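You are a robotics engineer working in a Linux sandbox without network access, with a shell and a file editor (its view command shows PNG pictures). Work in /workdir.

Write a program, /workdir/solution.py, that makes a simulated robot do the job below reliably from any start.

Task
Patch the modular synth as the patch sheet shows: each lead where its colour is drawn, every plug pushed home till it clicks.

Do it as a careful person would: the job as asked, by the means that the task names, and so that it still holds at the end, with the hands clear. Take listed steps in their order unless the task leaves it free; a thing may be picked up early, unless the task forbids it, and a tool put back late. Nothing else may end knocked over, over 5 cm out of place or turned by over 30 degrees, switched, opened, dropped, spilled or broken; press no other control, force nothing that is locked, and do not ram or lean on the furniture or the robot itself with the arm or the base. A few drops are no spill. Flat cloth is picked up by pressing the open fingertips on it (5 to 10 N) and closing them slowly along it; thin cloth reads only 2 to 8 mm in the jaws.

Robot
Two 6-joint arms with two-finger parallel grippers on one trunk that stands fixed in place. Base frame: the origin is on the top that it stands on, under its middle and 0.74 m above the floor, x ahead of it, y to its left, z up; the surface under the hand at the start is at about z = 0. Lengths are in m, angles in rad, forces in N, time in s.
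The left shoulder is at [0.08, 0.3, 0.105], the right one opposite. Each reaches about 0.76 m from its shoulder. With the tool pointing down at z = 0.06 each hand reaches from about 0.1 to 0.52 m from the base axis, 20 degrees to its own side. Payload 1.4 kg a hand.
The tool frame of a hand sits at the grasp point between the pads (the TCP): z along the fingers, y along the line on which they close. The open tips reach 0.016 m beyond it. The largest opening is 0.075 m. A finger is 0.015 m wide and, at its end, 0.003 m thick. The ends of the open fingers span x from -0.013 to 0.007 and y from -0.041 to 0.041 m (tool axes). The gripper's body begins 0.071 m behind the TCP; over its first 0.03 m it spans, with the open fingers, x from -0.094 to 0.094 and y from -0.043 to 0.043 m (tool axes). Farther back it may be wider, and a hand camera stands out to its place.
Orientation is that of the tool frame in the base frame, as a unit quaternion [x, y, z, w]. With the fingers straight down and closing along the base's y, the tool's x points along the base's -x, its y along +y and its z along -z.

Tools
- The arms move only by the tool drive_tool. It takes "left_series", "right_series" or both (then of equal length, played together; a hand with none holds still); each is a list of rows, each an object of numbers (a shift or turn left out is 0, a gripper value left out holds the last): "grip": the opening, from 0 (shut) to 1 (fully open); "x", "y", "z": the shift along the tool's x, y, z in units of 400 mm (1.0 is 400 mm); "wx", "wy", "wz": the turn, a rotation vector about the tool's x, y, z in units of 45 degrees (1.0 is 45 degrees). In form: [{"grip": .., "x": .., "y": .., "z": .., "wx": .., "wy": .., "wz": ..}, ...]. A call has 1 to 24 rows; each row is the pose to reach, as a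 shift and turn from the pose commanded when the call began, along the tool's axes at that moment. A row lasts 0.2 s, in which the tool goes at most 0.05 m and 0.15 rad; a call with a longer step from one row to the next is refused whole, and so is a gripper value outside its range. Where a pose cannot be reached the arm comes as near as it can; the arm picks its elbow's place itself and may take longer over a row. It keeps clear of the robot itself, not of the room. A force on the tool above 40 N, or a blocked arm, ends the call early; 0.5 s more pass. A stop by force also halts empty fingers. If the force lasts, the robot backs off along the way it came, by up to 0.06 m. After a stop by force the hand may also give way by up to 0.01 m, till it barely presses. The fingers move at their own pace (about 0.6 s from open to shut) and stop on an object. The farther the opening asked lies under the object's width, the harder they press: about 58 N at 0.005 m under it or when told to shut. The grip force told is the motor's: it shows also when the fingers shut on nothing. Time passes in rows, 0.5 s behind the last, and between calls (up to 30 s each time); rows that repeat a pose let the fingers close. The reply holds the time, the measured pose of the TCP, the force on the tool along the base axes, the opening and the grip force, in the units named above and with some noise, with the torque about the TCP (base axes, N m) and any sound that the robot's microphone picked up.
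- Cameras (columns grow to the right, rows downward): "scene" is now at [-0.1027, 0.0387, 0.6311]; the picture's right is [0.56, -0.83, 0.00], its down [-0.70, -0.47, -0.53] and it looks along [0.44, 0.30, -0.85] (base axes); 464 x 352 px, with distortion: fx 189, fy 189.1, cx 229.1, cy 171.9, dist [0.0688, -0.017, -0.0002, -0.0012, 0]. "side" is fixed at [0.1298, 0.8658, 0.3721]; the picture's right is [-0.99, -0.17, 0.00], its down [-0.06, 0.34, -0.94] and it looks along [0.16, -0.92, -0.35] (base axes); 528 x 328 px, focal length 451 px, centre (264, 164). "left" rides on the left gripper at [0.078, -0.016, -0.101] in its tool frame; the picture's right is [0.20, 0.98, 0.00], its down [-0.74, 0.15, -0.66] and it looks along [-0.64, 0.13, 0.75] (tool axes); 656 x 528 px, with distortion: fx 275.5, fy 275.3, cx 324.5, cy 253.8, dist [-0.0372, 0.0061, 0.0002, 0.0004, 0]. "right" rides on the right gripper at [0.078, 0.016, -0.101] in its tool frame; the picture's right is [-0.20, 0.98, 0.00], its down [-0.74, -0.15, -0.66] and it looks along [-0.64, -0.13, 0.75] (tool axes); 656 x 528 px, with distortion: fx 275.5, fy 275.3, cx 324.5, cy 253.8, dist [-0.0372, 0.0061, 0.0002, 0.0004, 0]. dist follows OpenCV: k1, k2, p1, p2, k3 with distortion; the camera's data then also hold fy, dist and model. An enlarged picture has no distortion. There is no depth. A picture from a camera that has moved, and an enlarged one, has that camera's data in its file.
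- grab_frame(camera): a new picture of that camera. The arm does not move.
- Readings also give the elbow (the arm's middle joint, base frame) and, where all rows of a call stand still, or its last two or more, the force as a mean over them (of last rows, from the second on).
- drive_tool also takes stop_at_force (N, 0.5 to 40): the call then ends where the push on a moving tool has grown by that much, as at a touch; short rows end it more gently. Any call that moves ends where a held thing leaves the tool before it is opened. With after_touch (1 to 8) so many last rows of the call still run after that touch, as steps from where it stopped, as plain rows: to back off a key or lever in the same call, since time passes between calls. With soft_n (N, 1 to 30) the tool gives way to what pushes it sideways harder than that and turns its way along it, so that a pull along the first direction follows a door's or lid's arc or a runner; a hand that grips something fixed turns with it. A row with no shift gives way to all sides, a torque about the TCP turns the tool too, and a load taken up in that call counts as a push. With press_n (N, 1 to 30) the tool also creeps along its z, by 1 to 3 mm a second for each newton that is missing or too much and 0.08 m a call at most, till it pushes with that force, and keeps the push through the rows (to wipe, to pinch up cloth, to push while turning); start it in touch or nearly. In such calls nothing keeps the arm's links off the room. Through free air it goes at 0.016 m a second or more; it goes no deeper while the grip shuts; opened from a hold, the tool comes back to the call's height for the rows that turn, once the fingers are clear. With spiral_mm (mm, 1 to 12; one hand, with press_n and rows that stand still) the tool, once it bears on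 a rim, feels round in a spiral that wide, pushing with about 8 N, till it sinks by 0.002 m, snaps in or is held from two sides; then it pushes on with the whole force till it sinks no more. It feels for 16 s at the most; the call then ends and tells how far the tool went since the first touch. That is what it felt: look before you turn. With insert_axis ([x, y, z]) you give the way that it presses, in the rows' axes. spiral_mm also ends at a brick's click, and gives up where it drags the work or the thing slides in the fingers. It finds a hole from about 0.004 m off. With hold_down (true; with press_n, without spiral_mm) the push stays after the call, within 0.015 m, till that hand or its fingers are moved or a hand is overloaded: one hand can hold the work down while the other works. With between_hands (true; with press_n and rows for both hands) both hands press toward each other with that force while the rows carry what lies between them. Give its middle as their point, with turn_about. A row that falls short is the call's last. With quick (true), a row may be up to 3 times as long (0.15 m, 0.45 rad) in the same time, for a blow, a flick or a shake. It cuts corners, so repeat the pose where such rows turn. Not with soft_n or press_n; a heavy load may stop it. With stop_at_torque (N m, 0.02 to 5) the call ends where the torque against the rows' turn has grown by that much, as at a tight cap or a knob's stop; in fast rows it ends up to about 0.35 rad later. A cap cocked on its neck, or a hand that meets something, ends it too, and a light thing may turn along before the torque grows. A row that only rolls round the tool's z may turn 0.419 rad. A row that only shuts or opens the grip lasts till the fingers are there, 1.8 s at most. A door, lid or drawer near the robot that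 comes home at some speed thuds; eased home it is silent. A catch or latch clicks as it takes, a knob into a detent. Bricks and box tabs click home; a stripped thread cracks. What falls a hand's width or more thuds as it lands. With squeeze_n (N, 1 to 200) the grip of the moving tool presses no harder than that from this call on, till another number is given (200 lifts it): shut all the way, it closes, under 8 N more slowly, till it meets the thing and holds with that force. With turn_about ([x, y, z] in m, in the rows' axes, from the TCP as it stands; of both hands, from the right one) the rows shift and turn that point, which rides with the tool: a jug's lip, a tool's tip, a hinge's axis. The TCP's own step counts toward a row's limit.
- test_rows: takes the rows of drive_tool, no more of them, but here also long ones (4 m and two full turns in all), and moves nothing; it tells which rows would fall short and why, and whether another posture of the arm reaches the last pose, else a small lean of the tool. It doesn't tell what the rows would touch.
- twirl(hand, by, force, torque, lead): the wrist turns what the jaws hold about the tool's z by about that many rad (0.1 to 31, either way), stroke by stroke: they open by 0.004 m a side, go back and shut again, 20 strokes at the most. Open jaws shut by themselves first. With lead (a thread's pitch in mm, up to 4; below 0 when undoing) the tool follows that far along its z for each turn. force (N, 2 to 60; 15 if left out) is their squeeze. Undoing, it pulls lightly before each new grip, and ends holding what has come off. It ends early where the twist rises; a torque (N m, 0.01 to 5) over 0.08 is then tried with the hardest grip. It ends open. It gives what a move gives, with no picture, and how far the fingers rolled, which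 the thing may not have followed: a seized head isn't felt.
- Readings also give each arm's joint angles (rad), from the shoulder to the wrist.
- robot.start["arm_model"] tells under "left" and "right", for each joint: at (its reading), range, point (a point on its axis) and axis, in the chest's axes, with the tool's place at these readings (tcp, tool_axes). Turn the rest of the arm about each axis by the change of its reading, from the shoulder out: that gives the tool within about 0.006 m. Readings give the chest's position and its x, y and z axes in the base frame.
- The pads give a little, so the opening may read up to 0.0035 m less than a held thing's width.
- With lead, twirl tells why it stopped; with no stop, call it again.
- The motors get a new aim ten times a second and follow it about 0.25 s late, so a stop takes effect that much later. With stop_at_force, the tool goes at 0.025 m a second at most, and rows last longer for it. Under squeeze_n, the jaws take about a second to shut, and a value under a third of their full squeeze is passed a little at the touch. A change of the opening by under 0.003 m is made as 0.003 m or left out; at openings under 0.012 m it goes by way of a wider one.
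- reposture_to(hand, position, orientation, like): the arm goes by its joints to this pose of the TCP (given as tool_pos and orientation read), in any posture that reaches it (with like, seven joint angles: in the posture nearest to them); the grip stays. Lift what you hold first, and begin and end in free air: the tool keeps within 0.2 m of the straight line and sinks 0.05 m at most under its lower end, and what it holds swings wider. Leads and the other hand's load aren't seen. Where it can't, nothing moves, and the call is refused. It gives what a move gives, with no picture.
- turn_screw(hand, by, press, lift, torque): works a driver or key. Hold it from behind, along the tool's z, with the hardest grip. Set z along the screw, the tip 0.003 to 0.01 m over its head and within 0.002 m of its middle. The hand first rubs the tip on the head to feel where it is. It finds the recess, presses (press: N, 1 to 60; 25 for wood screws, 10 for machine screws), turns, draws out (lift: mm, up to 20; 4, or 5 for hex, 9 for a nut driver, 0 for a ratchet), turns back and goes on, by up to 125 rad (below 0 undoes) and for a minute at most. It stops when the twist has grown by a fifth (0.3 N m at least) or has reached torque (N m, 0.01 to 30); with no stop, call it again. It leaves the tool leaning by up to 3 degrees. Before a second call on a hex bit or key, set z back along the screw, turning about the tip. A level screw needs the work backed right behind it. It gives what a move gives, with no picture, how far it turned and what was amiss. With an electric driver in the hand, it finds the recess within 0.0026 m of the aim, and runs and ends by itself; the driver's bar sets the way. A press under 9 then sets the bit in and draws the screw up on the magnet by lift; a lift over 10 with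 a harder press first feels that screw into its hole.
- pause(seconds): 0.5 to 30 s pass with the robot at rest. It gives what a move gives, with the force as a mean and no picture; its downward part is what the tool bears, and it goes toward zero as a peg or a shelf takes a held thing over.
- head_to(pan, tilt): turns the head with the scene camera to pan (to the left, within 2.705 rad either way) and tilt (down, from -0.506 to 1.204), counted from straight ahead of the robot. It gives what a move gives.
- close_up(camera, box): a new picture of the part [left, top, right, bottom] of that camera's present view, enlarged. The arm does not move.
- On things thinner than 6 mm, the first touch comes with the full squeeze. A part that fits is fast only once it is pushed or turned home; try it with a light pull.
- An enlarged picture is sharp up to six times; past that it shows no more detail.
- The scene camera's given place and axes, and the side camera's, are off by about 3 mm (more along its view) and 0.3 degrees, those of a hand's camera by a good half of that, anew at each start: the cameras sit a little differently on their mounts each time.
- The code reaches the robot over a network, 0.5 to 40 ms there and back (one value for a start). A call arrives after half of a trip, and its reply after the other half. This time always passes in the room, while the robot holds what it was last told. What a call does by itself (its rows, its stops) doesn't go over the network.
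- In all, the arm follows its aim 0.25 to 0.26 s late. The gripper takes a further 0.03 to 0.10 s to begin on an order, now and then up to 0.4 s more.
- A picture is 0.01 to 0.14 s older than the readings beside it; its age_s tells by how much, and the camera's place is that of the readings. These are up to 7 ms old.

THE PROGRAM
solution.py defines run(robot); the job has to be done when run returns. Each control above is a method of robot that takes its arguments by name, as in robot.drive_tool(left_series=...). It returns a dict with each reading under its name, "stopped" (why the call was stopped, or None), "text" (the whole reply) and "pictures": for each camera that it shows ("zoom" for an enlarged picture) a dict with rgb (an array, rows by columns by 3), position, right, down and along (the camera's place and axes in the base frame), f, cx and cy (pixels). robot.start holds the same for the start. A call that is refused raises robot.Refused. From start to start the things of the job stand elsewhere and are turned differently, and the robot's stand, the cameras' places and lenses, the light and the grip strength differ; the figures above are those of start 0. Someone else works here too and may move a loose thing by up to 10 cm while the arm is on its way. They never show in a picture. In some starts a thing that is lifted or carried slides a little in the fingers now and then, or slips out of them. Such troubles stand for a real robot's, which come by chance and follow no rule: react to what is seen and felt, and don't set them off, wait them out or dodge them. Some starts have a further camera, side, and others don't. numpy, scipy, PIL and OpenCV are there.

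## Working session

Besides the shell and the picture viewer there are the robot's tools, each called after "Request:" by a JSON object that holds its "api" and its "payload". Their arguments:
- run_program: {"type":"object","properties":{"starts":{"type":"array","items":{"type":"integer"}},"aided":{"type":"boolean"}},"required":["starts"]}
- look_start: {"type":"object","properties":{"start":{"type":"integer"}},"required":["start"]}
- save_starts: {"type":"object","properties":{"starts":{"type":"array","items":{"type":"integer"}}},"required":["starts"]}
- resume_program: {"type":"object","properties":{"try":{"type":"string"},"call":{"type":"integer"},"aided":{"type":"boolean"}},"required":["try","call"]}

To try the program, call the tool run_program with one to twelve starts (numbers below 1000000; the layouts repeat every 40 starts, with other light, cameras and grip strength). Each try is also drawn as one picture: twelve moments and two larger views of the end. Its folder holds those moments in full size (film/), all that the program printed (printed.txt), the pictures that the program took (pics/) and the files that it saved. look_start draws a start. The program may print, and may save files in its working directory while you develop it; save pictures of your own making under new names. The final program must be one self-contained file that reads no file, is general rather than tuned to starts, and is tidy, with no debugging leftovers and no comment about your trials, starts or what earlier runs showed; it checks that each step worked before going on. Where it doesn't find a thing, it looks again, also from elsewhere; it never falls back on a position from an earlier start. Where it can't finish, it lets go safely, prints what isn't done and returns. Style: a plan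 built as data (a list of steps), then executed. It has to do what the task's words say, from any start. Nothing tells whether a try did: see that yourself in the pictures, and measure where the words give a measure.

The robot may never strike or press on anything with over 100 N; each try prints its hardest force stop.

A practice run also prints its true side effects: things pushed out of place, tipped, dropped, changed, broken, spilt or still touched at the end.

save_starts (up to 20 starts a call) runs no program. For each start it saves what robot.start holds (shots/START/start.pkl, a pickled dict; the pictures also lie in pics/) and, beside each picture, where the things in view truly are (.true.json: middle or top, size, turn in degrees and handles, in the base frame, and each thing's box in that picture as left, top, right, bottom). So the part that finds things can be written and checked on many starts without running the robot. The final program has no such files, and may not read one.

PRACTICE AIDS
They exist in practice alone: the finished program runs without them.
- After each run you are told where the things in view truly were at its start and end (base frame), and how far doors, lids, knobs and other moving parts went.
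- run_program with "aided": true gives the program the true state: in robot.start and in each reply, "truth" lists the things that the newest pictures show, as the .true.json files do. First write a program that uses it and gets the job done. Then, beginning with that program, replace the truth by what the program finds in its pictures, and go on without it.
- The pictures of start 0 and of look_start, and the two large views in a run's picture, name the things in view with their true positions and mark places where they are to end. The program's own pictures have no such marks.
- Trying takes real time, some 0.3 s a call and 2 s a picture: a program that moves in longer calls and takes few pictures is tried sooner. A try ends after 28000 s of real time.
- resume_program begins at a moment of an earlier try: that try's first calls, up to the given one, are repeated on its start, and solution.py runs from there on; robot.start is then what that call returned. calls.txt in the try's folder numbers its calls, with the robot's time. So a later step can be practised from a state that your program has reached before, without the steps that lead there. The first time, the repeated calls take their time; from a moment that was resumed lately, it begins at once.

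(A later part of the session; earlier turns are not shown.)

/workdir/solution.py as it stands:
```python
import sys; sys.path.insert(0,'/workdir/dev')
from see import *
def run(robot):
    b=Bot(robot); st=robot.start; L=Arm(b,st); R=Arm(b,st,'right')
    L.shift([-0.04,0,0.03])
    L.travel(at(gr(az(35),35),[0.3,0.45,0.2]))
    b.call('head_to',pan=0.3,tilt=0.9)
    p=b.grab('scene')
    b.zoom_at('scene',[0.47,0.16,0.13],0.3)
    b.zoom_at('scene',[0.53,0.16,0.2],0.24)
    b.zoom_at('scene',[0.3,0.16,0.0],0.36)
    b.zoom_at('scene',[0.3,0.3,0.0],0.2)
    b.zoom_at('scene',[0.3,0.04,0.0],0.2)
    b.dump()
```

```bash
cd /workdir; ls; ls src dev runs | head -100; wc -l src/*.py; cat src/a_base.py src/b_panel.py
```

```text
dev
pics
runs
shots
solution.py
src
start0
dev:
__pycache__
arm.py
build.py
c1.py
c2.py
c3.py
c4.py
c5.py
c6.py
c7.py
k1.py
k2.py
k3.py
k4.py
k5.py
k6.py
kin.py
lay.py
lib.py
main.py
mont.py
panel.py
pics.py
plug.py
see.py
show.py
t1.py
t2.py
t3.py
v

runs:
003_start0
004_start0
005_start0
006_start0
007_start0
008_start0
009_start0
010_start0
010_start1
011_start0
012_start0
013_start0
014_start0
015_start0
016_start0
017_start0
018_start0
019_start0
020_start0
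021_start0
022_start0
023_start0
023_start11
023_start2
023_start25
023_start5
023_start9

src:
a_base.py
b_panel.py
c_plug.py
d_table.py
e_arm.py
f_job.py
z_debug.py
  152 src/a_base.py
  151 src/b_panel.py
  105 src/c_plug.py
   77 src/d_table.py
  186 src/e_arm.py
  360 src/f_job.py
   70 src/z_debug.py
 1101 total
"""Patch the modular synth as its patch sheet shows.

A plug lies flat on the table but has to be pushed in along the fingers, so each one changes hands twice:
the left hand picks it up, the right hand holds it by its pin, and the left hand takes it again from behind
and pushes it home. Every approach is steered by the camera of the hand that makes it.
"""
import cv2
import numpy as np
from scipy import ndimage as ndi
from scipy.spatial.transform import Rotation

# ---------------------------------------------------------------- geometry

MM = 1e-3
UP = np.array([0.0, 0.0, 1.0])
inv = np.linalg.inv
norm = np.linalg.norm


def unit(v):
    return np.asarray(v, float) / norm(v)


def rot(vector):
    return cv2.Rodrigues(np.asarray(vector, float))[0]


def rotvec(R):
    return Rotation.from_matrix(R).as_rotvec()


def heading(degrees):
    return np.array([np.cos(np.radians(degrees)), np.sin(np.radians(degrees)), 0.0])


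def axes(z, x):
    """The rotation with this z axis whose x axis is nearest to x."""
    z = unit(z)
    x = unit(x - z * np.dot(x, z))
    return np.c_[x, np.cross(z, x), z]


def pose(R, place=(0, 0, 0), point=(0, 0, 0)):
    """The pose with rotation R that has its own `point` at `place`."""
    M = np.eye(4)
    M[:3, :3], M[:3, 3] = R, place - R @ point
    return M


def shifted(M, by):
    return pose(M[:3, :3], M[:3, 3] + by)


def apply(M, points):
    return np.asarray(points, float) @ M[:3, :3].T + M[:3, 3]


def nudged(M, x):
    return M @ pose(rot(x[3:]), x[:3])


def between(A, B, t):
    return pose(A[:3, :3] @ rot(rotvec(A[:3, :3].T @ B[:3, :3]) * t), A[:3, 3] * (1 - t) + B[:3, 3] * t)


def apart(A, B):
    return norm(A[:3, 3] - B[:3, 3]), norm(rotvec(A[:3, :3].T @ B[:3, :3]))


def solve_pose(M, residuals, weights, damping):
    """A few reweighted Gauss-Newton steps on the first len(damping) freedoms of the pose M."""
    n = len(damping)
    for _ in range(5):
        e = residuals(M)
        J = np.stack([(residuals(nudged(M, d)) - e) / 1e-5 for d in np.eye(6)[:n] * 1e-5], 1)
        w = weights(e)
        x = np.linalg.solve(J.T @ (J * w[:, None]) + np.diag(damping), -J.T @ (w * e))
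        M = nudged(M, np.r_[x, np.zeros(6 - n)])
    return M


# ---------------------------------------------------------------- pictures

COLOURS = ("red", "green", "blue", "yellow")


def sample(image, uv, outside=0.0):
    uv = np.asarray(uv, np.float32)
    return cv2.remap(image, uv[..., 0], uv[..., 1], cv2.INTER_LINEAR, borderValue=outside)


class Picture:
    def __init__(self, data, cast=1.0, error=0.0):
        self.rgb = data["rgb"].astype(np.float32)
        self.cast = cast
        self.position = np.array(data["position"], float) - error
        self.R = Rotation.from_matrix(np.c_[data["right"], data["down"], data["along"]]).as_matrix()
        self.f = np.array([data["f"], data.get("fy", data["f"])], float)
        self.centre = np.array([data["cx"], data["cy"]], float)
        self.dist = np.array(data.get("dist", np.zeros(5)), float)
        self.size = np.array(self.rgb.shape[1::-1])
        self.tints = {}

    def depth(self, points):
        return (points - self.position) @ self.R[:, 2]

    def scale(self, point):
        """Pixels per millimetre at this point."""
        return self.f[0] * MM / max(self.depth(point), 0.02)

    def project(self, points):
        d = (np.asarray(points, float) - self.position) @ self.R
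        x = np.clip(d[..., :2] / np.maximum(d[..., 2:], 1e-3), -2, 2)
        k1, k2, p1, p2 = self.dist[:4]
        a, b = x[..., :1], x[..., 1:]
        r2 = a * a + b * b
        x = x * (1 + k1 * r2 + k2 * r2 ** 2) + np.concatenate(
            [2 * p1 * a * b + p2 * (r2 + 2 * a * a), p1 * (r2 + 2 * b * b) + 2 * p2 * a * b], -1)
        return x * self.f + self.centre

    def point_at(self, uv, depth):
        x = cv2.undistortPoints(((uv - self.centre) / self.f).reshape(1, 1, 2), np.eye(3), self.dist)
        return self.position + self.R @ np.r_[x.ravel(), 1] * depth

    def table_colour(self):
        """The commonest colour of the table top, which serves as this camera's neutral."""
        table = np.dstack(np.meshgrid(np.linspace(0.15, 0.37, 60), np.linspace(-0.42, 0.42, 200), 0))
        pixels = sample(self.rgb, self.project(table)).reshape(-1, 3) + 4
        ratio = np.log(pixels / pixels[:, 1:2])[(pixels[:, 1] > 50) & (pixels.max(1) < 250)]
        cast = np.array([0.03, 0.0, -0.35])
        for radius in (0.3, 0.15, 0.1):
            near = norm(ratio - cast, axis=1) < radius
            if near.sum() > 30:
                cast = np.median(ratio[near], 0)
        return np.exp(cast).astype(np.float32)

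    def tint(self, colour):
        """How much each pixel has this colour: about 1 on a lead, 0 on anything neutral."""
        if colour not in self.tints:
            r, g, b = cv2.split(cv2.GaussianBlur((self.rgb + 4) / self.cast, (0, 0), 0.7))
            if colour == "red":
                excess = (r - np.maximum(g, b)) / 0.68
            elif colour == "green":
                excess = (g - np.maximum(r, b)) / 0.52
            elif colour == "blue":
                excess = (b - np.maximum(r, 0.9 * g)) / 0.6
            else:
                excess = (g - b - 2 * np.maximum(0, 0.7 * r - g) - 2 * np.maximum(0, g - r)) / 0.5
            self.tints[colour] = np.clip(excess / (np.maximum(np.maximum(r, g), b) + 12), 0, 1)
        return self.tints[colour]


# ---------------------------------------------------------------- the panel and its drawing on the sheet
# Panel frame: origin in the middle of the face, x to the right, y up the slope, z out of it. Layout in mm.

JACKS = {
    "sequencer pitch": (-123, -6), "oscillator pitch": (-67, -6), "filter cutoff": (11, -6),
    "wobbler sine": (67, -6), "sequencer gate": (-101, -42), "oscillator sub": (-69.5, -42),
    "oscillator pulse": (-42.5, -42), "filter in": (-13.5, -42), "filter out": (13.5, -42),
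    "wobbler ramp": (56, -42), "output in": (112, -42),
}
MODULES = range(-112, 113, 56)
KNOBS = [(u, 32) for u in MODULES]
SCREWS = [(u + du, v) for u in MODULES for du in (-21, 21) for v in (-61, 61)]
PANEL_SLOPE, PANEL_HEIGHT = 45, 0.0754
JACK_RADIUS = 5.7


def on_panel(uv, height=0.0):
    uv = np.asarray(uv, float) * MM
    return np.concatenate([uv, np.full(uv.shape[:-1] + (1,), height)], -1)


def is_dark(u):
    return (abs(u) > 28) & (abs(u) < 84)


def facing_robot(place, slope):
    """A panel frame at this place that leans back from the robot."""
    up = rot([0, -np.radians(slope), 0])[:, 0]
    return pose(np.c_[[0, -1, 0], up, np.cross([0, -1, 0], up)], place)


def panel_edges():
    """Rows of (u, v, direction toward the light side, weight) along the edges on the panel."""
    edges = []
    for u in (-84, -28, 28, 84):
        side = 1 if is_dark(u - 1) else -1
        edges += [(u + 0.4 * side, v, side, 0, 1.0) for v in range(-60, 61, 3)]
    for u in range(-136, 137, 3):
        if not is_dark(u - 2) and not is_dark(u + 2):
            edges += [(u, -64, 0, 1, 0.5), (u, 64, 0, -1, 0.5)]
    for (u, v), radius, n in [(c, JACK_RADIUS, 16) for c in JACKS.values()] + [(c, 2.3, 8) for c in SCREWS]:
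        side = -1 if is_dark(u) else 1
        for a in np.arange(n) * 2 * np.pi / n:
            edges.append((u + radius * np.cos(a), v + radius * np.sin(a), side * np.cos(a), side * np.sin(a), 1.0))
    return np.array(edges)


def panel_grid(cell, margin=0):
    half_u, half_v = 146 + margin, 70 + margin
    return np.dstack(np.meshgrid(np.arange(-half_u, half_u, cell) + cell / 2,
                                 np.arange(half_v, -half_v, -cell) - cell / 2))


def panel_image(cell, on_paper):
    grid = panel_grid(cell)
    u, v = grid[..., 0], grid[..., 1]
    image = np.where(is_dark(u), 0.15, 1.0)
    image[(abs(u) > 140) | (abs(v) > 64)] = 1.25 if on_paper else 0.15
    for centre in JACKS.values():
        image[norm(grid - centre, axis=2) < JACK_RADIUS] = 0.7
    for centre in KNOBS:
        image[norm(grid - centre, axis=2) < 9] = 0.35 if on_paper else 0.1
    return image.astype(np.float32)


def search_panel(picture, guess, reach, turns, scales, on_paper=False, cell=2.0):
    """The best match of the panel's pattern within `reach` mm of the guess, and its score."""
    def slopes(image):
        image = cv2.GaussianBlur(image, (0, 0), 1.0)
        return cv2.Sobel(image, -1, 1, 0) / 8, cv2.Sobel(image, -1, 0, 1) / 8

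    grey = cv2.GaussianBlur(np.log(picture.rgb.mean(2) + 12), (0, 0), 0.8)
    pattern = slopes(panel_image(cell, on_paper))
    n = int(reach / cell)
    grid = panel_grid(cell, n * cell)
    best, best_score = guess, -1
    for turn in turns:
        M = guess @ pose(rot(UP * np.radians(turn)))
        for scale in scales:
            seen = slopes(sample(grey, picture.project(apply(M, on_panel(grid * scale))), np.nan))
            strength = np.hypot(*seen) + 0.06
            match = sum(cv2.matchTemplate(np.nan_to_num(s / strength), p, cv2.TM_CCORR)
                        for s, p in zip(seen, pattern)) / np.hypot(*pattern).sum()
            _, score, _, (i, j) = cv2.minMaxLoc(match)
            if score > best_score:
                middle = apply(M, on_panel(np.array([i - n, n - j]) * cell * scale))
                best = pose(M[:3, :3], picture.position + (middle - picture.position) / scale)
                best_score = score
    return best, best_score


def fit_panel(picture, M):
    """The panel's pose refined on its edges, and the share of the edges that agree with it."""
    grey = cv2.GaussianBlur(picture.rgb.mean(2), (0, 0), 0.6)
    edges = panel_edges()
    points, normals = on_panel(edges[:, :2]), on_panel(edges[:, 2:4])
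    rows = np.arange(len(edges))
    for span in (7, 5, 3, 2, 1.2, 1.0):
        t, dt = np.linspace(-span, span, 41, retstep=True)
        profile = sample(grey, picture.project(apply(M, points[:, None] + normals[:, None] * t[:, None])), np.nan)
        seen = ~np.isnan(profile).any(1)
        profile = np.nan_to_num(profile)
        rise = np.gradient(ndi.gaussian_filter1d(profile, 0.3 / dt, axis=1, mode="nearest"), axis=1) / dt
        i = np.clip((rise * np.exp(-0.5 * (t / span) ** 2)).argmax(1), 1, 39)
        before, peak, after = rise[rows, i - 1], rise[rows, i], rise[rows, i + 1]
        contrast = peak / (profile.mean(1) + 20)
        seen &= (peak >= before) & (peak >= after) & (contrast > 0.04)
        offset = t[i] + dt * np.clip(0.5 * (before - after) / np.minimum(before - 2 * peak + after, -1e-6), -1, 1)
        found = points + normals * offset[:, None]
        hit = picture.project(apply(M, found))
        along = picture.project(apply(M, found + 0.3 * np.cross(normals, UP))) - hit
        across = along[:, ::-1] * [1, -1] / (norm(along, axis=1, keepdims=True) + 1e-9) / picture.scale(M[:3, 3])
        trust = seen * edges[:, 4] * np.clip(contrast / 0.15, 0, 1)

        def residuals(M):
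            return ((picture.project(apply(M, points)) - hit) * across).sum(1)

        M = solve_pose(M, residuals, lambda e: trust / (1 + (4 * e / span) ** 2) ** 2, [1e3] * 3 + [10] * 3)
    return M, np.mean(seen & (abs(residuals(M)) < 0.4))


def read_sheet(picture, panel):
    """{colour: its two jacks} as the sheet behind the synth shows it, or None if it can't be read for sure."""
    above = apply(panel, on_panel((0, 190), -0.02))
    matches = [search_panel(picture, facing_robot(above, slope), 170, (-8, -4, 0, 4, 8),
                            np.arange(0.96, 1.35, 0.05), on_paper=True) for slope in (60, 75)]
    drawing = max(matches, key=lambda match: match[1])[0]
    grid = panel_grid(0.5, 8)
    uv = picture.project(apply(drawing, on_panel(grid)))
    names, places = list(JACKS), np.array(list(JACKS.values()), float)
    patch, discs, jacks = {}, [], []
    for colour in COLOURS:
        thickness = ndi.distance_transform_edt(sample(picture.tint(colour), uv) > 0.4)
        thickness[(abs(grid[..., 1] + 24) > 32)] = 0
        labels, count = ndi.label(thickness > max(7, 0.75 * thickness.max()))
        found = [grid[labels == k + 1].mean(0) for k in range(count)]
        nearest = [norm(places - disc, axis=1).argmin() for disc in found]
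        if count == 2:
            patch[colour] = [names[k] for k in nearest]
            discs += found
            jacks += nearest
        elif count:
            return None
    if len(set(jacks)) < max(len(jacks), 6):
        return None
    H = cv2.findHomography(np.array(discs), places[jacks])[0]
    if H is None or norm(cv2.perspectiveTransform(np.array([discs]), H)[0] - places[jacks], axis=1).max() > 3:
        return None
    return patch
```

```bash
cd /workdir; cat src/c_plug.py src/d_table.py
```

```text
# ---------------------------------------------------------------- plugs
# Plug frame: origin at the shoulder, where the pin leaves the body; z toward the pin's tip.

def rings(*sections):
    """Points on circles about the z axis, each given as (z, radius) in mm."""
    a = np.arange(48) * np.pi / 24
    return np.vstack([np.c_[r * np.cos(a), r * np.sin(a), np.full(48, z)] for z, r in sections]) * MM


BODY = rings((0, 5.15), (-0.8, 5.88), (-25.2, 5.88), (-26, 5.15))
TAPER = rings((-26, 4.1), (-36, 2.6))
PLUG_RADIUS = 5.9 * MM
PLUG_TIP, PLUG_MIDDLE, PLUG_TAIL = UP * 14 * MM, UP * -13 * MM, UP * -36 * MM


def plug_at(shoulder, direction):
    return pose(axes(direction, np.eye(3)[np.argmin(np.abs(direction))]), shoulder)


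def filled(shape, *outlines):
    """A mask of the convex hulls of these sets of pixel positions."""
    mask = np.zeros(shape, np.uint8)
    for uv in outlines:
        cv2.fillConvexPoly(mask, cv2.convexHull((uv * 16).astype(np.int32)), 1, 8, 4)
    return mask.astype(np.float32)


def outline(picture, M):
    """Points of the plug that lie on its outline in the picture, with the outline's outward normals."""
    hulls = []
    for part in (BODY, TAPER):
        uv = picture.project(apply(M, part)).astype(np.float32)
        corners = cv2.convexHull(uv, returnPoints=False)[:, 0]
        hulls.append((part[corners], uv[corners]))
    spacing = max(cv2.arcLength(hulls[0][1], True) / 140, 0.1)
    points, normals = [], []
    for (part, uv), (_, other) in zip(hulls, hulls[::-1]):
        sides = np.roll(uv, -1, 0) - uv
        lengths = norm(sides, axis=1) + 1e-9
        starts = np.r_[0, np.cumsum(lengths)]
        s = np.arange(0, starts[-1] - 1e-3, spacing)
        j = np.searchsorted(starts, s, side="right") - 1
        x = part[j] + (np.roll(part, -1, 0) - part)[j] * ((s - starts[j]) / lengths[j])[:, None]
        free = [cv2.pointPolygonTest(other, (u, v), True) < -spacing for u, v in picture.project(apply(M, x))]
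        keep = np.array(free, bool) & (x[:, 2] > PLUG_TAIL[2] + MM)
        points.append(x[keep])
        normals.append((sides[j, ::-1] * [1, -1] / lengths[j, None])[keep])
    return np.vstack(points), np.vstack(normals)


def fit_plug(picture, colour, M, turn, depth, length=0.04):
    """The plug's pose refined on the outline of its front `length`, and the share of it that agrees.

    `turn` (rad) and `depth` (m) tell how far the pose may be off in direction and in distance from the camera.
    """
    tint, rgb = picture.tint(colour), cv2.GaussianBlur(picture.rgb, (0, 0), 0.7)
    first, ray = M, unit(M[:3, 3] - picture.position)
    for span in (4, 3, 2, 1.2, 0.8, 0.6):
        points, normals = outline(picture, M)
        front = points[:, 2] > -length
        points, normals = points[front], normals[front]
        if len(points) < 10:
            return first, 0.0
        scale = picture.scale(M[:3, 3])
        half = max(span * scale, 2.5)
        t, dt = np.linspace(-half, half, 41, retstep=True)
        uv = picture.project(apply(M, points))
        lines = uv[:, None] + normals[:, None] * t[:, None]
        profile = sample(tint, lines, np.nan)
        k = max(1, round(max(1.5, 0.3 * scale) / dt))
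        padded = np.pad(np.nan_to_num(profile), ((0, 0), (k, k)), mode="edge")
        drop = padded[:, :-2 * k] - padded[:, 2 * k:]
        i = (ndi.gaussian_filter1d(drop, k / 2, axis=1) * np.exp(-0.5 * (t / half) ** 2)).argmax(1)
        seen = ~np.isnan(profile).any(1) & (drop[np.arange(len(i)), i] > 0.22) & (i > 0) & (i < 40)
        edge = (np.gradient(sample(rgb, lines), axis=1) ** 2).sum(2) ** 2
        edge *= abs(t - t[i][:, None]) <= max(2, 0.25 * scale)
        hit = uv + normals * (edge @ t / (edge.sum(1) + 1e-9))[:, None]

        def residuals(M):
            return np.r_[((picture.project(apply(M, points)) - hit) * normals).sum(1) / scale,
                         0.5 * np.cross(M[:3, 2], first[:3, 2]) / turn, 0.5 * (M[:3, 3] - first[:3, 3]) @ ray / depth]

        def weights(e):
            return np.r_[seen / (1 + (e[:-4] / (0.3 * span)) ** 2) ** 2, np.ones(4)]

        M = solve_pose(M, residuals, weights, [3e3] * 3 + [3] * 2)
    return M, np.mean(seen & (abs(residuals(M)[:-4]) < 0.35))


def spot_plug(picture, colour, guess, reach):
    """The guess, shifted across the view onto the most plug-like patch of colour within about `reach`."""
    middle, n = apply(guess, PLUG_MIDDLE), 45
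    scale = picture.scale(middle)
    k = min(1.0, 1.5 / scale)
    tint = cv2.resize(np.clip(picture.tint(colour) / 0.6, 0, 1), None, fx=k, fy=k, interpolation=cv2.INTER_AREA)
    centre = picture.project(middle) * k
    body = filled((2 * n + 1, 2 * n + 1), picture.project(apply(guess, BODY)) * k - centre + n)
    rim = cv2.dilate(body, np.ones((7, 7))) - body
    match = cv2.matchTemplate(np.pad(tint, n), body / (body.sum() + 1) - 0.6 * rim / (rim.sum() + 1), cv2.TM_CCORR)
    v, u = np.indices(match.shape)
    match -= 0.15 * ((u - centre[0]) ** 2 + (v - centre[1]) ** 2) / (reach / MM * scale * k) ** 2
    best = np.unravel_index(match.argmax(), match.shape)[::-1]
    return shifted(guess, picture.point_at(np.array(best) / k, picture.depth(middle)) - middle), match.max()


# ---------------------------------------------------------------- what lies on the table

class TableMap:
    """The table in front of the robot seen from above, a cell to the millimetre: one layer for each colour."""
    CORNER, SHAPE = np.array([0.07, -0.22]), (490, 800)

    def __init__(self, pictures, panel, plugged):
        self.eye = pictures[0].position
        cells = self.place(np.moveaxis(np.indices(self.SHAPE), 0, -1))
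        self.layers = {colour: np.zeros(self.SHAPE, np.float32) for colour in COLOURS}
        inset = np.zeros(self.SHAPE)
        for picture in pictures:
            uv = picture.project(cells)
            margin = np.minimum(uv, picture.size - 1 - uv).min(2)
            better, inset = margin > inset, np.maximum(inset, margin)
            for colour, layer in self.layers.items():
                layer[better] = sample(picture.tint(colour), uv)[better]
        synth = apply(panel, [(u, v, h) for u in (-0.154, 0.154) for v, h in ((-0.066, 0.004), (0.07, 0.004))])
        hidden = [np.vstack([synth, synth * [1, 1, 0]])] + [apply(M, np.vstack([BODY, TAPER]) * 1.2) for M in plugged]
        self.open = 1 - filled(self.SHAPE, *[self.shadow(points) for points in hidden])
        for layer in self.layers.values():
            layer *= self.open
            full = np.clip(cv2.blur(layer, (7, 7)).max(), 0.6, 1)
            layer[:] = np.clip((layer / full - 0.45) / 0.3, 0, 1)

    def place(self, cells):
        xy = self.CORNER + np.asarray(cells) * MM
        return np.concatenate([xy, np.full(xy.shape[:-1] + (1,), PLUG_RADIUS)], -1)

    def shadow(self, points):
        """The map's (column, row) that these points cover for the camera."""
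        rays = points - self.eye
        xy = self.eye[:2] + rays[..., :2] * (PLUG_RADIUS - self.eye[2]) / rays[..., 2:]
        return ((xy - self.CORNER) / MM)[..., ::-1]

    def plugs(self, colour):
        """Poses of the plugs of this colour, the clearest first."""
        layer, found = self.layers[colour], []
        thick = cv2.blur(layer, (9, 9))
        while thick.max() > 0.55 and len(found) < 12:
            cell = np.array(np.unravel_index(thick.argmax(), self.SHAPE))
            score, M = self.match_plug(layer, cell)
            found.append((score, M))
            cv2.circle(thick, cell[::-1].tolist(), 6, 0, -1)
            if score > 0.5:
                thick *= 1 - filled(self.SHAPE, self.shadow(apply(M, np.vstack([BODY, TAPER]))))
        plugs = []
        for score, M in sorted(found, key=lambda item: -item[0]):
            middle = apply(M, PLUG_MIDDLE)
            offsets = [apply(inv(other), middle) - PLUG_MIDDLE for _, other in plugs]
            if score > 0.5 and all(norm(d[:2]) > 0.009 or abs(d[2]) > 0.028 for d in offsets):
                plugs.append((score, M))
        self.scores = [round(s, 2) for s, _ in plugs], [round(s, 2) for s, _ in found]  #D
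        return [M for _, M in plugs]

    def match_plug(self, layer, cell, n=42, reach=14):
        patch = cv2.getRectSubPix(layer, (2 * (n + reach) + 1,) * 2, cell[::-1].astype(float).tolist())
        best = (-1, None)
        for angle in range(0, 360, 6):
            M = pose(axes(heading(angle), UP), self.place(cell), PLUG_MIDDLE)
            body, tail, core, nose = [filled((2 * n + 1,) * 2, self.shadow(apply(M, part)) - cell[::-1] + n)
                                      for part in (BODY, TAPER, BODY * [0.4, 0.4, 1], rings((2, 4), (12, 4)))]
            tail, nose = tail * (1 - body), nose * (1 - body)
            rim = cv2.dilate(body, np.ones((7, 7))) * (1 - body) * (1 - tail)
            pattern = sum(weight * part / (part.sum() + 1)
                          for weight, part in ((1.2, body), (-0.4, core), (0.2, tail), (-0.5, rim), (-0.2, nose)))
            _, score, _, (column, row) = cv2.minMaxLoc(cv2.matchTemplate(patch, pattern, cv2.TM_CCORR))
            if score > best[0]:
                best = (score, shifted(M, np.array([row - reach, column - reach, 0]) * MM))
        return best

    def pieces(self, colour):
        """Into how many pieces other leads that lie across it cut this lead."""
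        labels, _ = ndi.label(self.layers[colour] > 0.5, np.ones((3, 3)))
        return int((np.bincount(labels.ravel())[1:] > 40).sum())
```

```bash
cd /workdir; cat src/e_arm.py src/z_debug.py dev/build.py
```

```text
# ---------------------------------------------------------------- the arms

JOINTS = [0, 1, 3, 4, 5, 6]
FRICTION_LAG = np.array([8, 13, 18, 22, 14, 13]) * 1e-3
FULL_OPENING = 0.075
GRASP = np.array([0.002, 0, 0.012])
FINGERTIP = 0.0175


class Setback(Exception):
    """A step didn't work; the text tells what was seen or felt."""


class Arm:
    """One arm with its camera. Its joints trail their aim by a lag that is learned and allowed for."""

    def __init__(self, job, name):
        self.job, self.name = job, name
        self.side = 1 if name == "left" else -1
        start = job.reply
        model, chest = start["arm_model"][name], np.array(start["chest position"])
        self.zero = np.array(model["at"])[JOINTS]
        self.limits = np.array(model["range"])[JOINTS].T
        self.pivots = np.array(model["point"])[JOINTS] + chest
        self.axes = np.array([unit(model["axis"][j]) for j in JOINTS])
        self.home = pose(Rotation.from_matrix(np.array(model["tool_axes"]).T).as_matrix(), model["tcp"] + chest)
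        self.mount = np.array([0.0777, -0.016 * self.side, -0.1006])
        self.first_view = Picture(start["pictures"][name])
        self.first_pose = self.pose()
        self.camera_error = self.first_view.position - apply(self.first_pose, self.mount)
        self.cast = self.first_view.table_colour()
        self.lag = np.c_[np.zeros(6), FRICTION_LAG]
        self.doubt = np.tile(np.diag([0.0, 0.005 ** 2]), (6, 1, 1))
        self.lose_aim()

    def pose(self):
        reply = self.job.reply
        return pose(Rotation.from_quat(reply[self.name + "_orientation"]).as_matrix(), reply[self.name + "_tool_pos"])

    def opening(self):
        return self.job.reply[self.name + "_gripper_width"]

    def joints(self):
        return self.solve(self.pose(), np.array(self.job.reply[self.name + "_joint angles"])[JOINTS])[0]

    def forward(self, q, with_axes=False):
        M, pivots, axes_ = np.eye(4), [], []
        for pivot, axis, angle in zip(self.pivots, self.axes, q - self.zero):
            pivots.append(apply(M, pivot))
            axes_.append(M[:3, :3] @ axis)
            M = M @ pose(rot(axis * angle), pivot, pivot)
        return (M @ self.home, np.array(pivots), np.array(axes_)) if with_axes else M @ self.home

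    def solve(self, M, q):
        """Joint angles near q for the pose M, and how far they keep from their limits (below 0: out of reach)."""
        for _ in range(30):
            now, pivots, axes_ = self.forward(q, True)
            error = np.r_[M[:3, 3] - now[:3, 3], 0.2 * rotvec(M[:3, :3] @ now[:3, :3].T)]
            if norm(error) < 2e-5:
                break
            J = np.r_[np.cross(axes_, now[:3, 3] - pivots).T, 0.2 * axes_.T]
            dq = J.T @ np.linalg.solve(J @ J.T + 1e-5 * np.eye(6), error)
            q = q + dq * min(1, 0.4 / abs(dq).max())
        q = np.r_[q[:5], (q[5] + np.pi) % (2 * np.pi) - np.pi]
        return q, min((q - self.limits[0]).min(), (self.limits[1] - q).min()) if norm(error) < 1e-3 else -1.0

    def reach(self, M):
        return max((self.solve(M, self.zero + change) for change in (0, np.array([0, -0.5, 0.7, -1.5, 0, 0]))),
                   key=lambda solution: solution[1])

    def lose_aim(self):
        """The robot has taken the measured pose as its new aim, or may have."""
        self.aim = self.joints()
        self.lag[:, 0] = 0
        self.doubt[:, 0, :] = self.doubt[:, :, 0] = 0
        self.doubt[:, 0, 0] = 0.02 ** 2

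    def drive(self, rows, **options):
        reply = self.job.call("drive_tool", **{self.name + "_series": rows}, **options)
        if reply["stopped"] or "press_n" in options or "out of reach" in reply["text"]:
            self.lose_aim()
        return reply

    def follow(self, path, in_touch=False):
        """Go through these joint angles."""
        first = q = self.joints()
        lead = np.clip((self.aim - q - self.lag[:, 0]) / self.lag[:, 1], -1, 1)
        poses = [self.forward(self.aim)]
        for next_q in path:
            lead, q = np.clip(lead + 10 * (next_q - q) / self.lag[:, 1], -1, 1), next_q
            aim = q + self.lag[:, 0] + lead * self.lag[:, 1]
            A, B = poses[-1], self.forward(aim)
            distance, angle = apart(A, B)
            n = int(max(distance / 0.045, angle / 0.13)) + 1
            poses += [between(A, B, (i + 1) / n) for i in range(n)]
        poses += poses[-1:]
        self.aim = aim
        for i in range(0, len(poses) - 1, 24):
            steps = [inv(poses[i]) @ M for M in poses[i + 1:i + 25]]
            rows = [dict(zip(("x", "y", "z", "wx", "wy", "wz"),
                             np.r_[M[:3, 3] / 0.4, rotvec(M[:3, :3]) / (np.pi / 4)].tolist())) for M in steps]
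            reply = self.drive(rows)
            if reply["stopped"]:
                raise Setback(f"the {self.name} arm was stopped: {reply['stopped']}")
        self.job.trace(self, q)  #D
        if not in_touch and self.aim is aim:
            self.learn_lag(lead, norm(q - first))

    def learn_lag(self, lead, travelled):
        """A Kalman step on each joint's offset and friction lag, from where the joint came to rest."""
        self.doubt += np.diag([0.006, 0.003]) ** 2 * min(travelled + 0.1, 1)
        for j, seen in enumerate(self.aim - self.joints()):
            if abs(lead[j]) == 1:
                h = np.array([1, lead[j]])
                gain = self.doubt[j] @ h / (h @ self.doubt[j] @ h + 0.004 ** 2)
                self.lag[j] += gain * (seen - h @ self.lag[j])
                self.doubt[j] -= np.outer(gain, h @ self.doubt[j])
        self.lag[:, 1] = np.clip(self.lag[:, 1], 0.5 * FRICTION_LAG, 2 * FRICTION_LAG)

    def move(self, target, step=0.015, in_touch=False):
        """Go to this pose on a straight line."""
        now, path = self.pose(), [self.joints()]
        distance, angle = apart(now, target)
        n = int(max(distance / step, angle / 0.09)) + 1
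        for i in range(n):
            q, margin = self.solve(between(now, target, (i + 1) / n), path[-1])
            if margin <= -1:
                raise Setback(f"a pose is out of the {self.name} arm's reach")
            path.append(np.clip(q, self.limits[0] + 0.04, self.limits[1] - 0.04))
        self.follow(path[1:], in_touch)

    def shift(self, by, **options):
        self.move(shifted(self.pose(), by), **options)

    def travel(self, target, anchor=None):
        """Go to this pose by the joints, bowing the way as far as it takes to keep clear and a lead slack."""
        first, (last, margin) = self.joints(), self.reach(target)
        if margin < 0:
            raise Setback(f"a pose is out of the {self.name} arm's reach")
        distance, angle = apart(self.pose(), target)
        n = int(max(distance / 0.03, angle / 0.1, abs(last - first).max() / 0.11)) + 2
        t = np.linspace(0, 1, n + 1)[:, None]
        routes = []
        for bow in BOWS:
            path = first + (last - first) * t + np.sin(np.pi * t) * np.r_[0, bow, 0, 0]
            path[1:] = np.clip(path[1:], self.limits[0] + 0.05, self.limits[1] - 0.05)
            poses = [self.forward(q) for q in path]
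            room = np.array([min(self.job.clearance(self, M, self.opening()),
                                 1 if anchor is None else LEAD_REACH + 0.03 - norm(M[:3, 3] - anchor)) for M in poses])
            wanted = np.minimum(0.03, np.minimum(room[0] + 0.04 * t[:, 0], room[-1] + 0.04 * (1 - t[:, 0])) - 0.002)
            routes.append(((room - wanted).min(), path))
            if routes[-1][0] >= 0:
                break
        self.job.note("route", self.name, len(routes), round(max(r[0] for r in routes), 3))  #D
        self.follow(max(routes, key=lambda route: route[0])[1][1:])

    def grip(self, opening):
        """Open or shut the fingers; tells where they came to rest."""
        self.drive([{"grip": opening / FULL_OPENING}] * 2)
        self.doubt[:, 0, 0] += 0.005 ** 2
        self.job.note("grip", self.name, opening, self.opening())  #D
        return self.opening()

    def view(self):
        return Picture(self.job.robot.grab_frame(camera=self.name)["pictures"][self.name], self.cast, self.camera_error)

    def close_view(self, point, radius):
        point = apply(self.first_pose @ inv(self.pose()), point)
        return Picture(self.job.close_up(self.name, self.first_view, point, radius), self.cast, self.camera_error)

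    def hull(self, opening):
        """Balls (x, y, z, radius) in the tool frame that cover the fingers, and balls for the rest of the hand."""
        half = opening / MM / 2
        fingers = [(x, side * (half + y), z, r) for side in (-1, 1) for x, y, z, r in (
            (0, 1, 12, 5), (-22, 3, -4, 7), (-41, 6, -21, 9), (-60, 9, -38, 10), (0, 4, -14, 8), (2, 14, -44, 14))]
        body = [(x, y, z, 16) for x, z in ((-74, -60), (-78, -86), (-38, -60), (10, -62)) for y in (-32, 0, 32)]
        body += [(0, 0, z, 40) for z in (-110, -150, -190)]
        body += [(85, -16 * self.side, -105, 18), (55, -11 * self.side, -85, 10)]
        return np.array(fingers) * MM, np.array(body) * MM


BOWS = sorted((np.array([a, b, c]) for a in (0, -0.15, -0.35, 0.15) for b in (0, -0.15, -0.35, 0.2)
               for c in (0, -0.3, 0.3)), key=norm)
LEAD_REACH = 0.29




import os, traceback, pickle
np.set_printoptions(precision=3, suppress=True, linewidth=200)
_log = open("trace.txt", "a", buffering=1)
_n = [0, 0]


def _fmt(a):
    if isinstance(a, np.ndarray):
        return str(a.round(1) if abs(a).max() > 1.5 else a.round(3))
    return str(a).replace("np.float64", "").replace("array", "")


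def _note(self, *args, picture=None, plug=None, panel=None, table=None):
    tag = ""
    if picture is not None or table is not None:
        _n[0] += 1
        tag = f"<{_n[0]:03d}>"
        os.makedirs("dbg", exist_ok=True)
        if picture is not None:
            im = picture.rgb.astype(np.uint8).copy()
            if plug is not None:
                for part in (BODY, TAPER, rings((0, 1.75), (13, 1.75), (14, 0.6))):
                    cv2.polylines(im, [(cv2.convexHull(picture.project(apply(plug, part)).astype(np.float32)) * 16).astype(np.int32)], True, (255, 0, 255), 1, cv2.LINE_AA, 4)
            if panel is not None:
                for uv in picture.project(apply(panel, on_panel(list(JACKS.values())))):
                    cv2.circle(im, tuple((uv * 16).astype(int).tolist()), 24, (0, 255, 255), -1, cv2.LINE_AA, 4)
        else:
            tm = self.table
            im = sum(tm.layers[c][..., None] * np.array(col) for c, col in zip(COLOURS, ((255, 0, 0), (0, 255, 0), (60, 100, 255), (255, 255, 0))))
            im = np.clip(im + (1 - tm.open[..., None]) * 50, 0, 255).astype(np.uint8)
            for P in table:
                a, b = tm.shadow(apply(P, [PLUG_TAIL, PLUG_TIP])).astype(int)
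                cv2.arrowedLine(im, tuple(a.tolist()), tuple(b.tolist()), (255, 255, 255), 1)
            im = im[::-1, ::-1].copy()
        cv2.imwrite(f"dbg/{_n[0]:03d}.jpg", im[:, :, ::-1])
    print(f"[{_n[1]}] {self.reply['time_s']}", tag, *[_fmt(a) for a in args], file=_log)


def _trace(self, arm, q):
    r = self.reply
    extra = [l for l in r["text"].split("\n") if not l.startswith(("left_", "right_", "chest", "head", "time_s", "left joints allow", "right joints allow"))]
    _note(self, "  ", arm.name, arm.pose()[:3, 3], "err", ((arm.pose()[:3, 3] - arm.forward(q)[:3, 3]) * 1000).round(1).tolist(), "F", r[arm.name + "_ft_force"], "w", arm.opening(), *extra)


class _Counted:
    def __init__(self, robot):
        self._robot = robot

    def __getattr__(self, name):
        f = getattr(self._robot, name)
        if name in ("start", "Refused"):
            return f

        def g(**k):
            _n[1] += 1
            return f(**k)
        return g


Job.note, Job.trace = _note, _trace
_run = run


def run(robot):
    try:
        _run(_Counted(robot))
    except Exception:
        print(traceback.format_exc()[-600:])
import glob,sys,re
src=''.join(open(f).read() for f in sorted(glob.glob('/workdir/src/[a-y]_*.py')))
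open('/workdir/dev/main.py','w').write(src)
if len(sys.argv)>1:
    if sys.argv[1]=='final': src=''.join(l for l in src.splitlines(True) if not l.rstrip().endswith('#D'))
    else: src+=open('/workdir/src/z_debug.py').read()
    open('/workdir/solution.py','w').write(src.rstrip('\n')+'\n')
```

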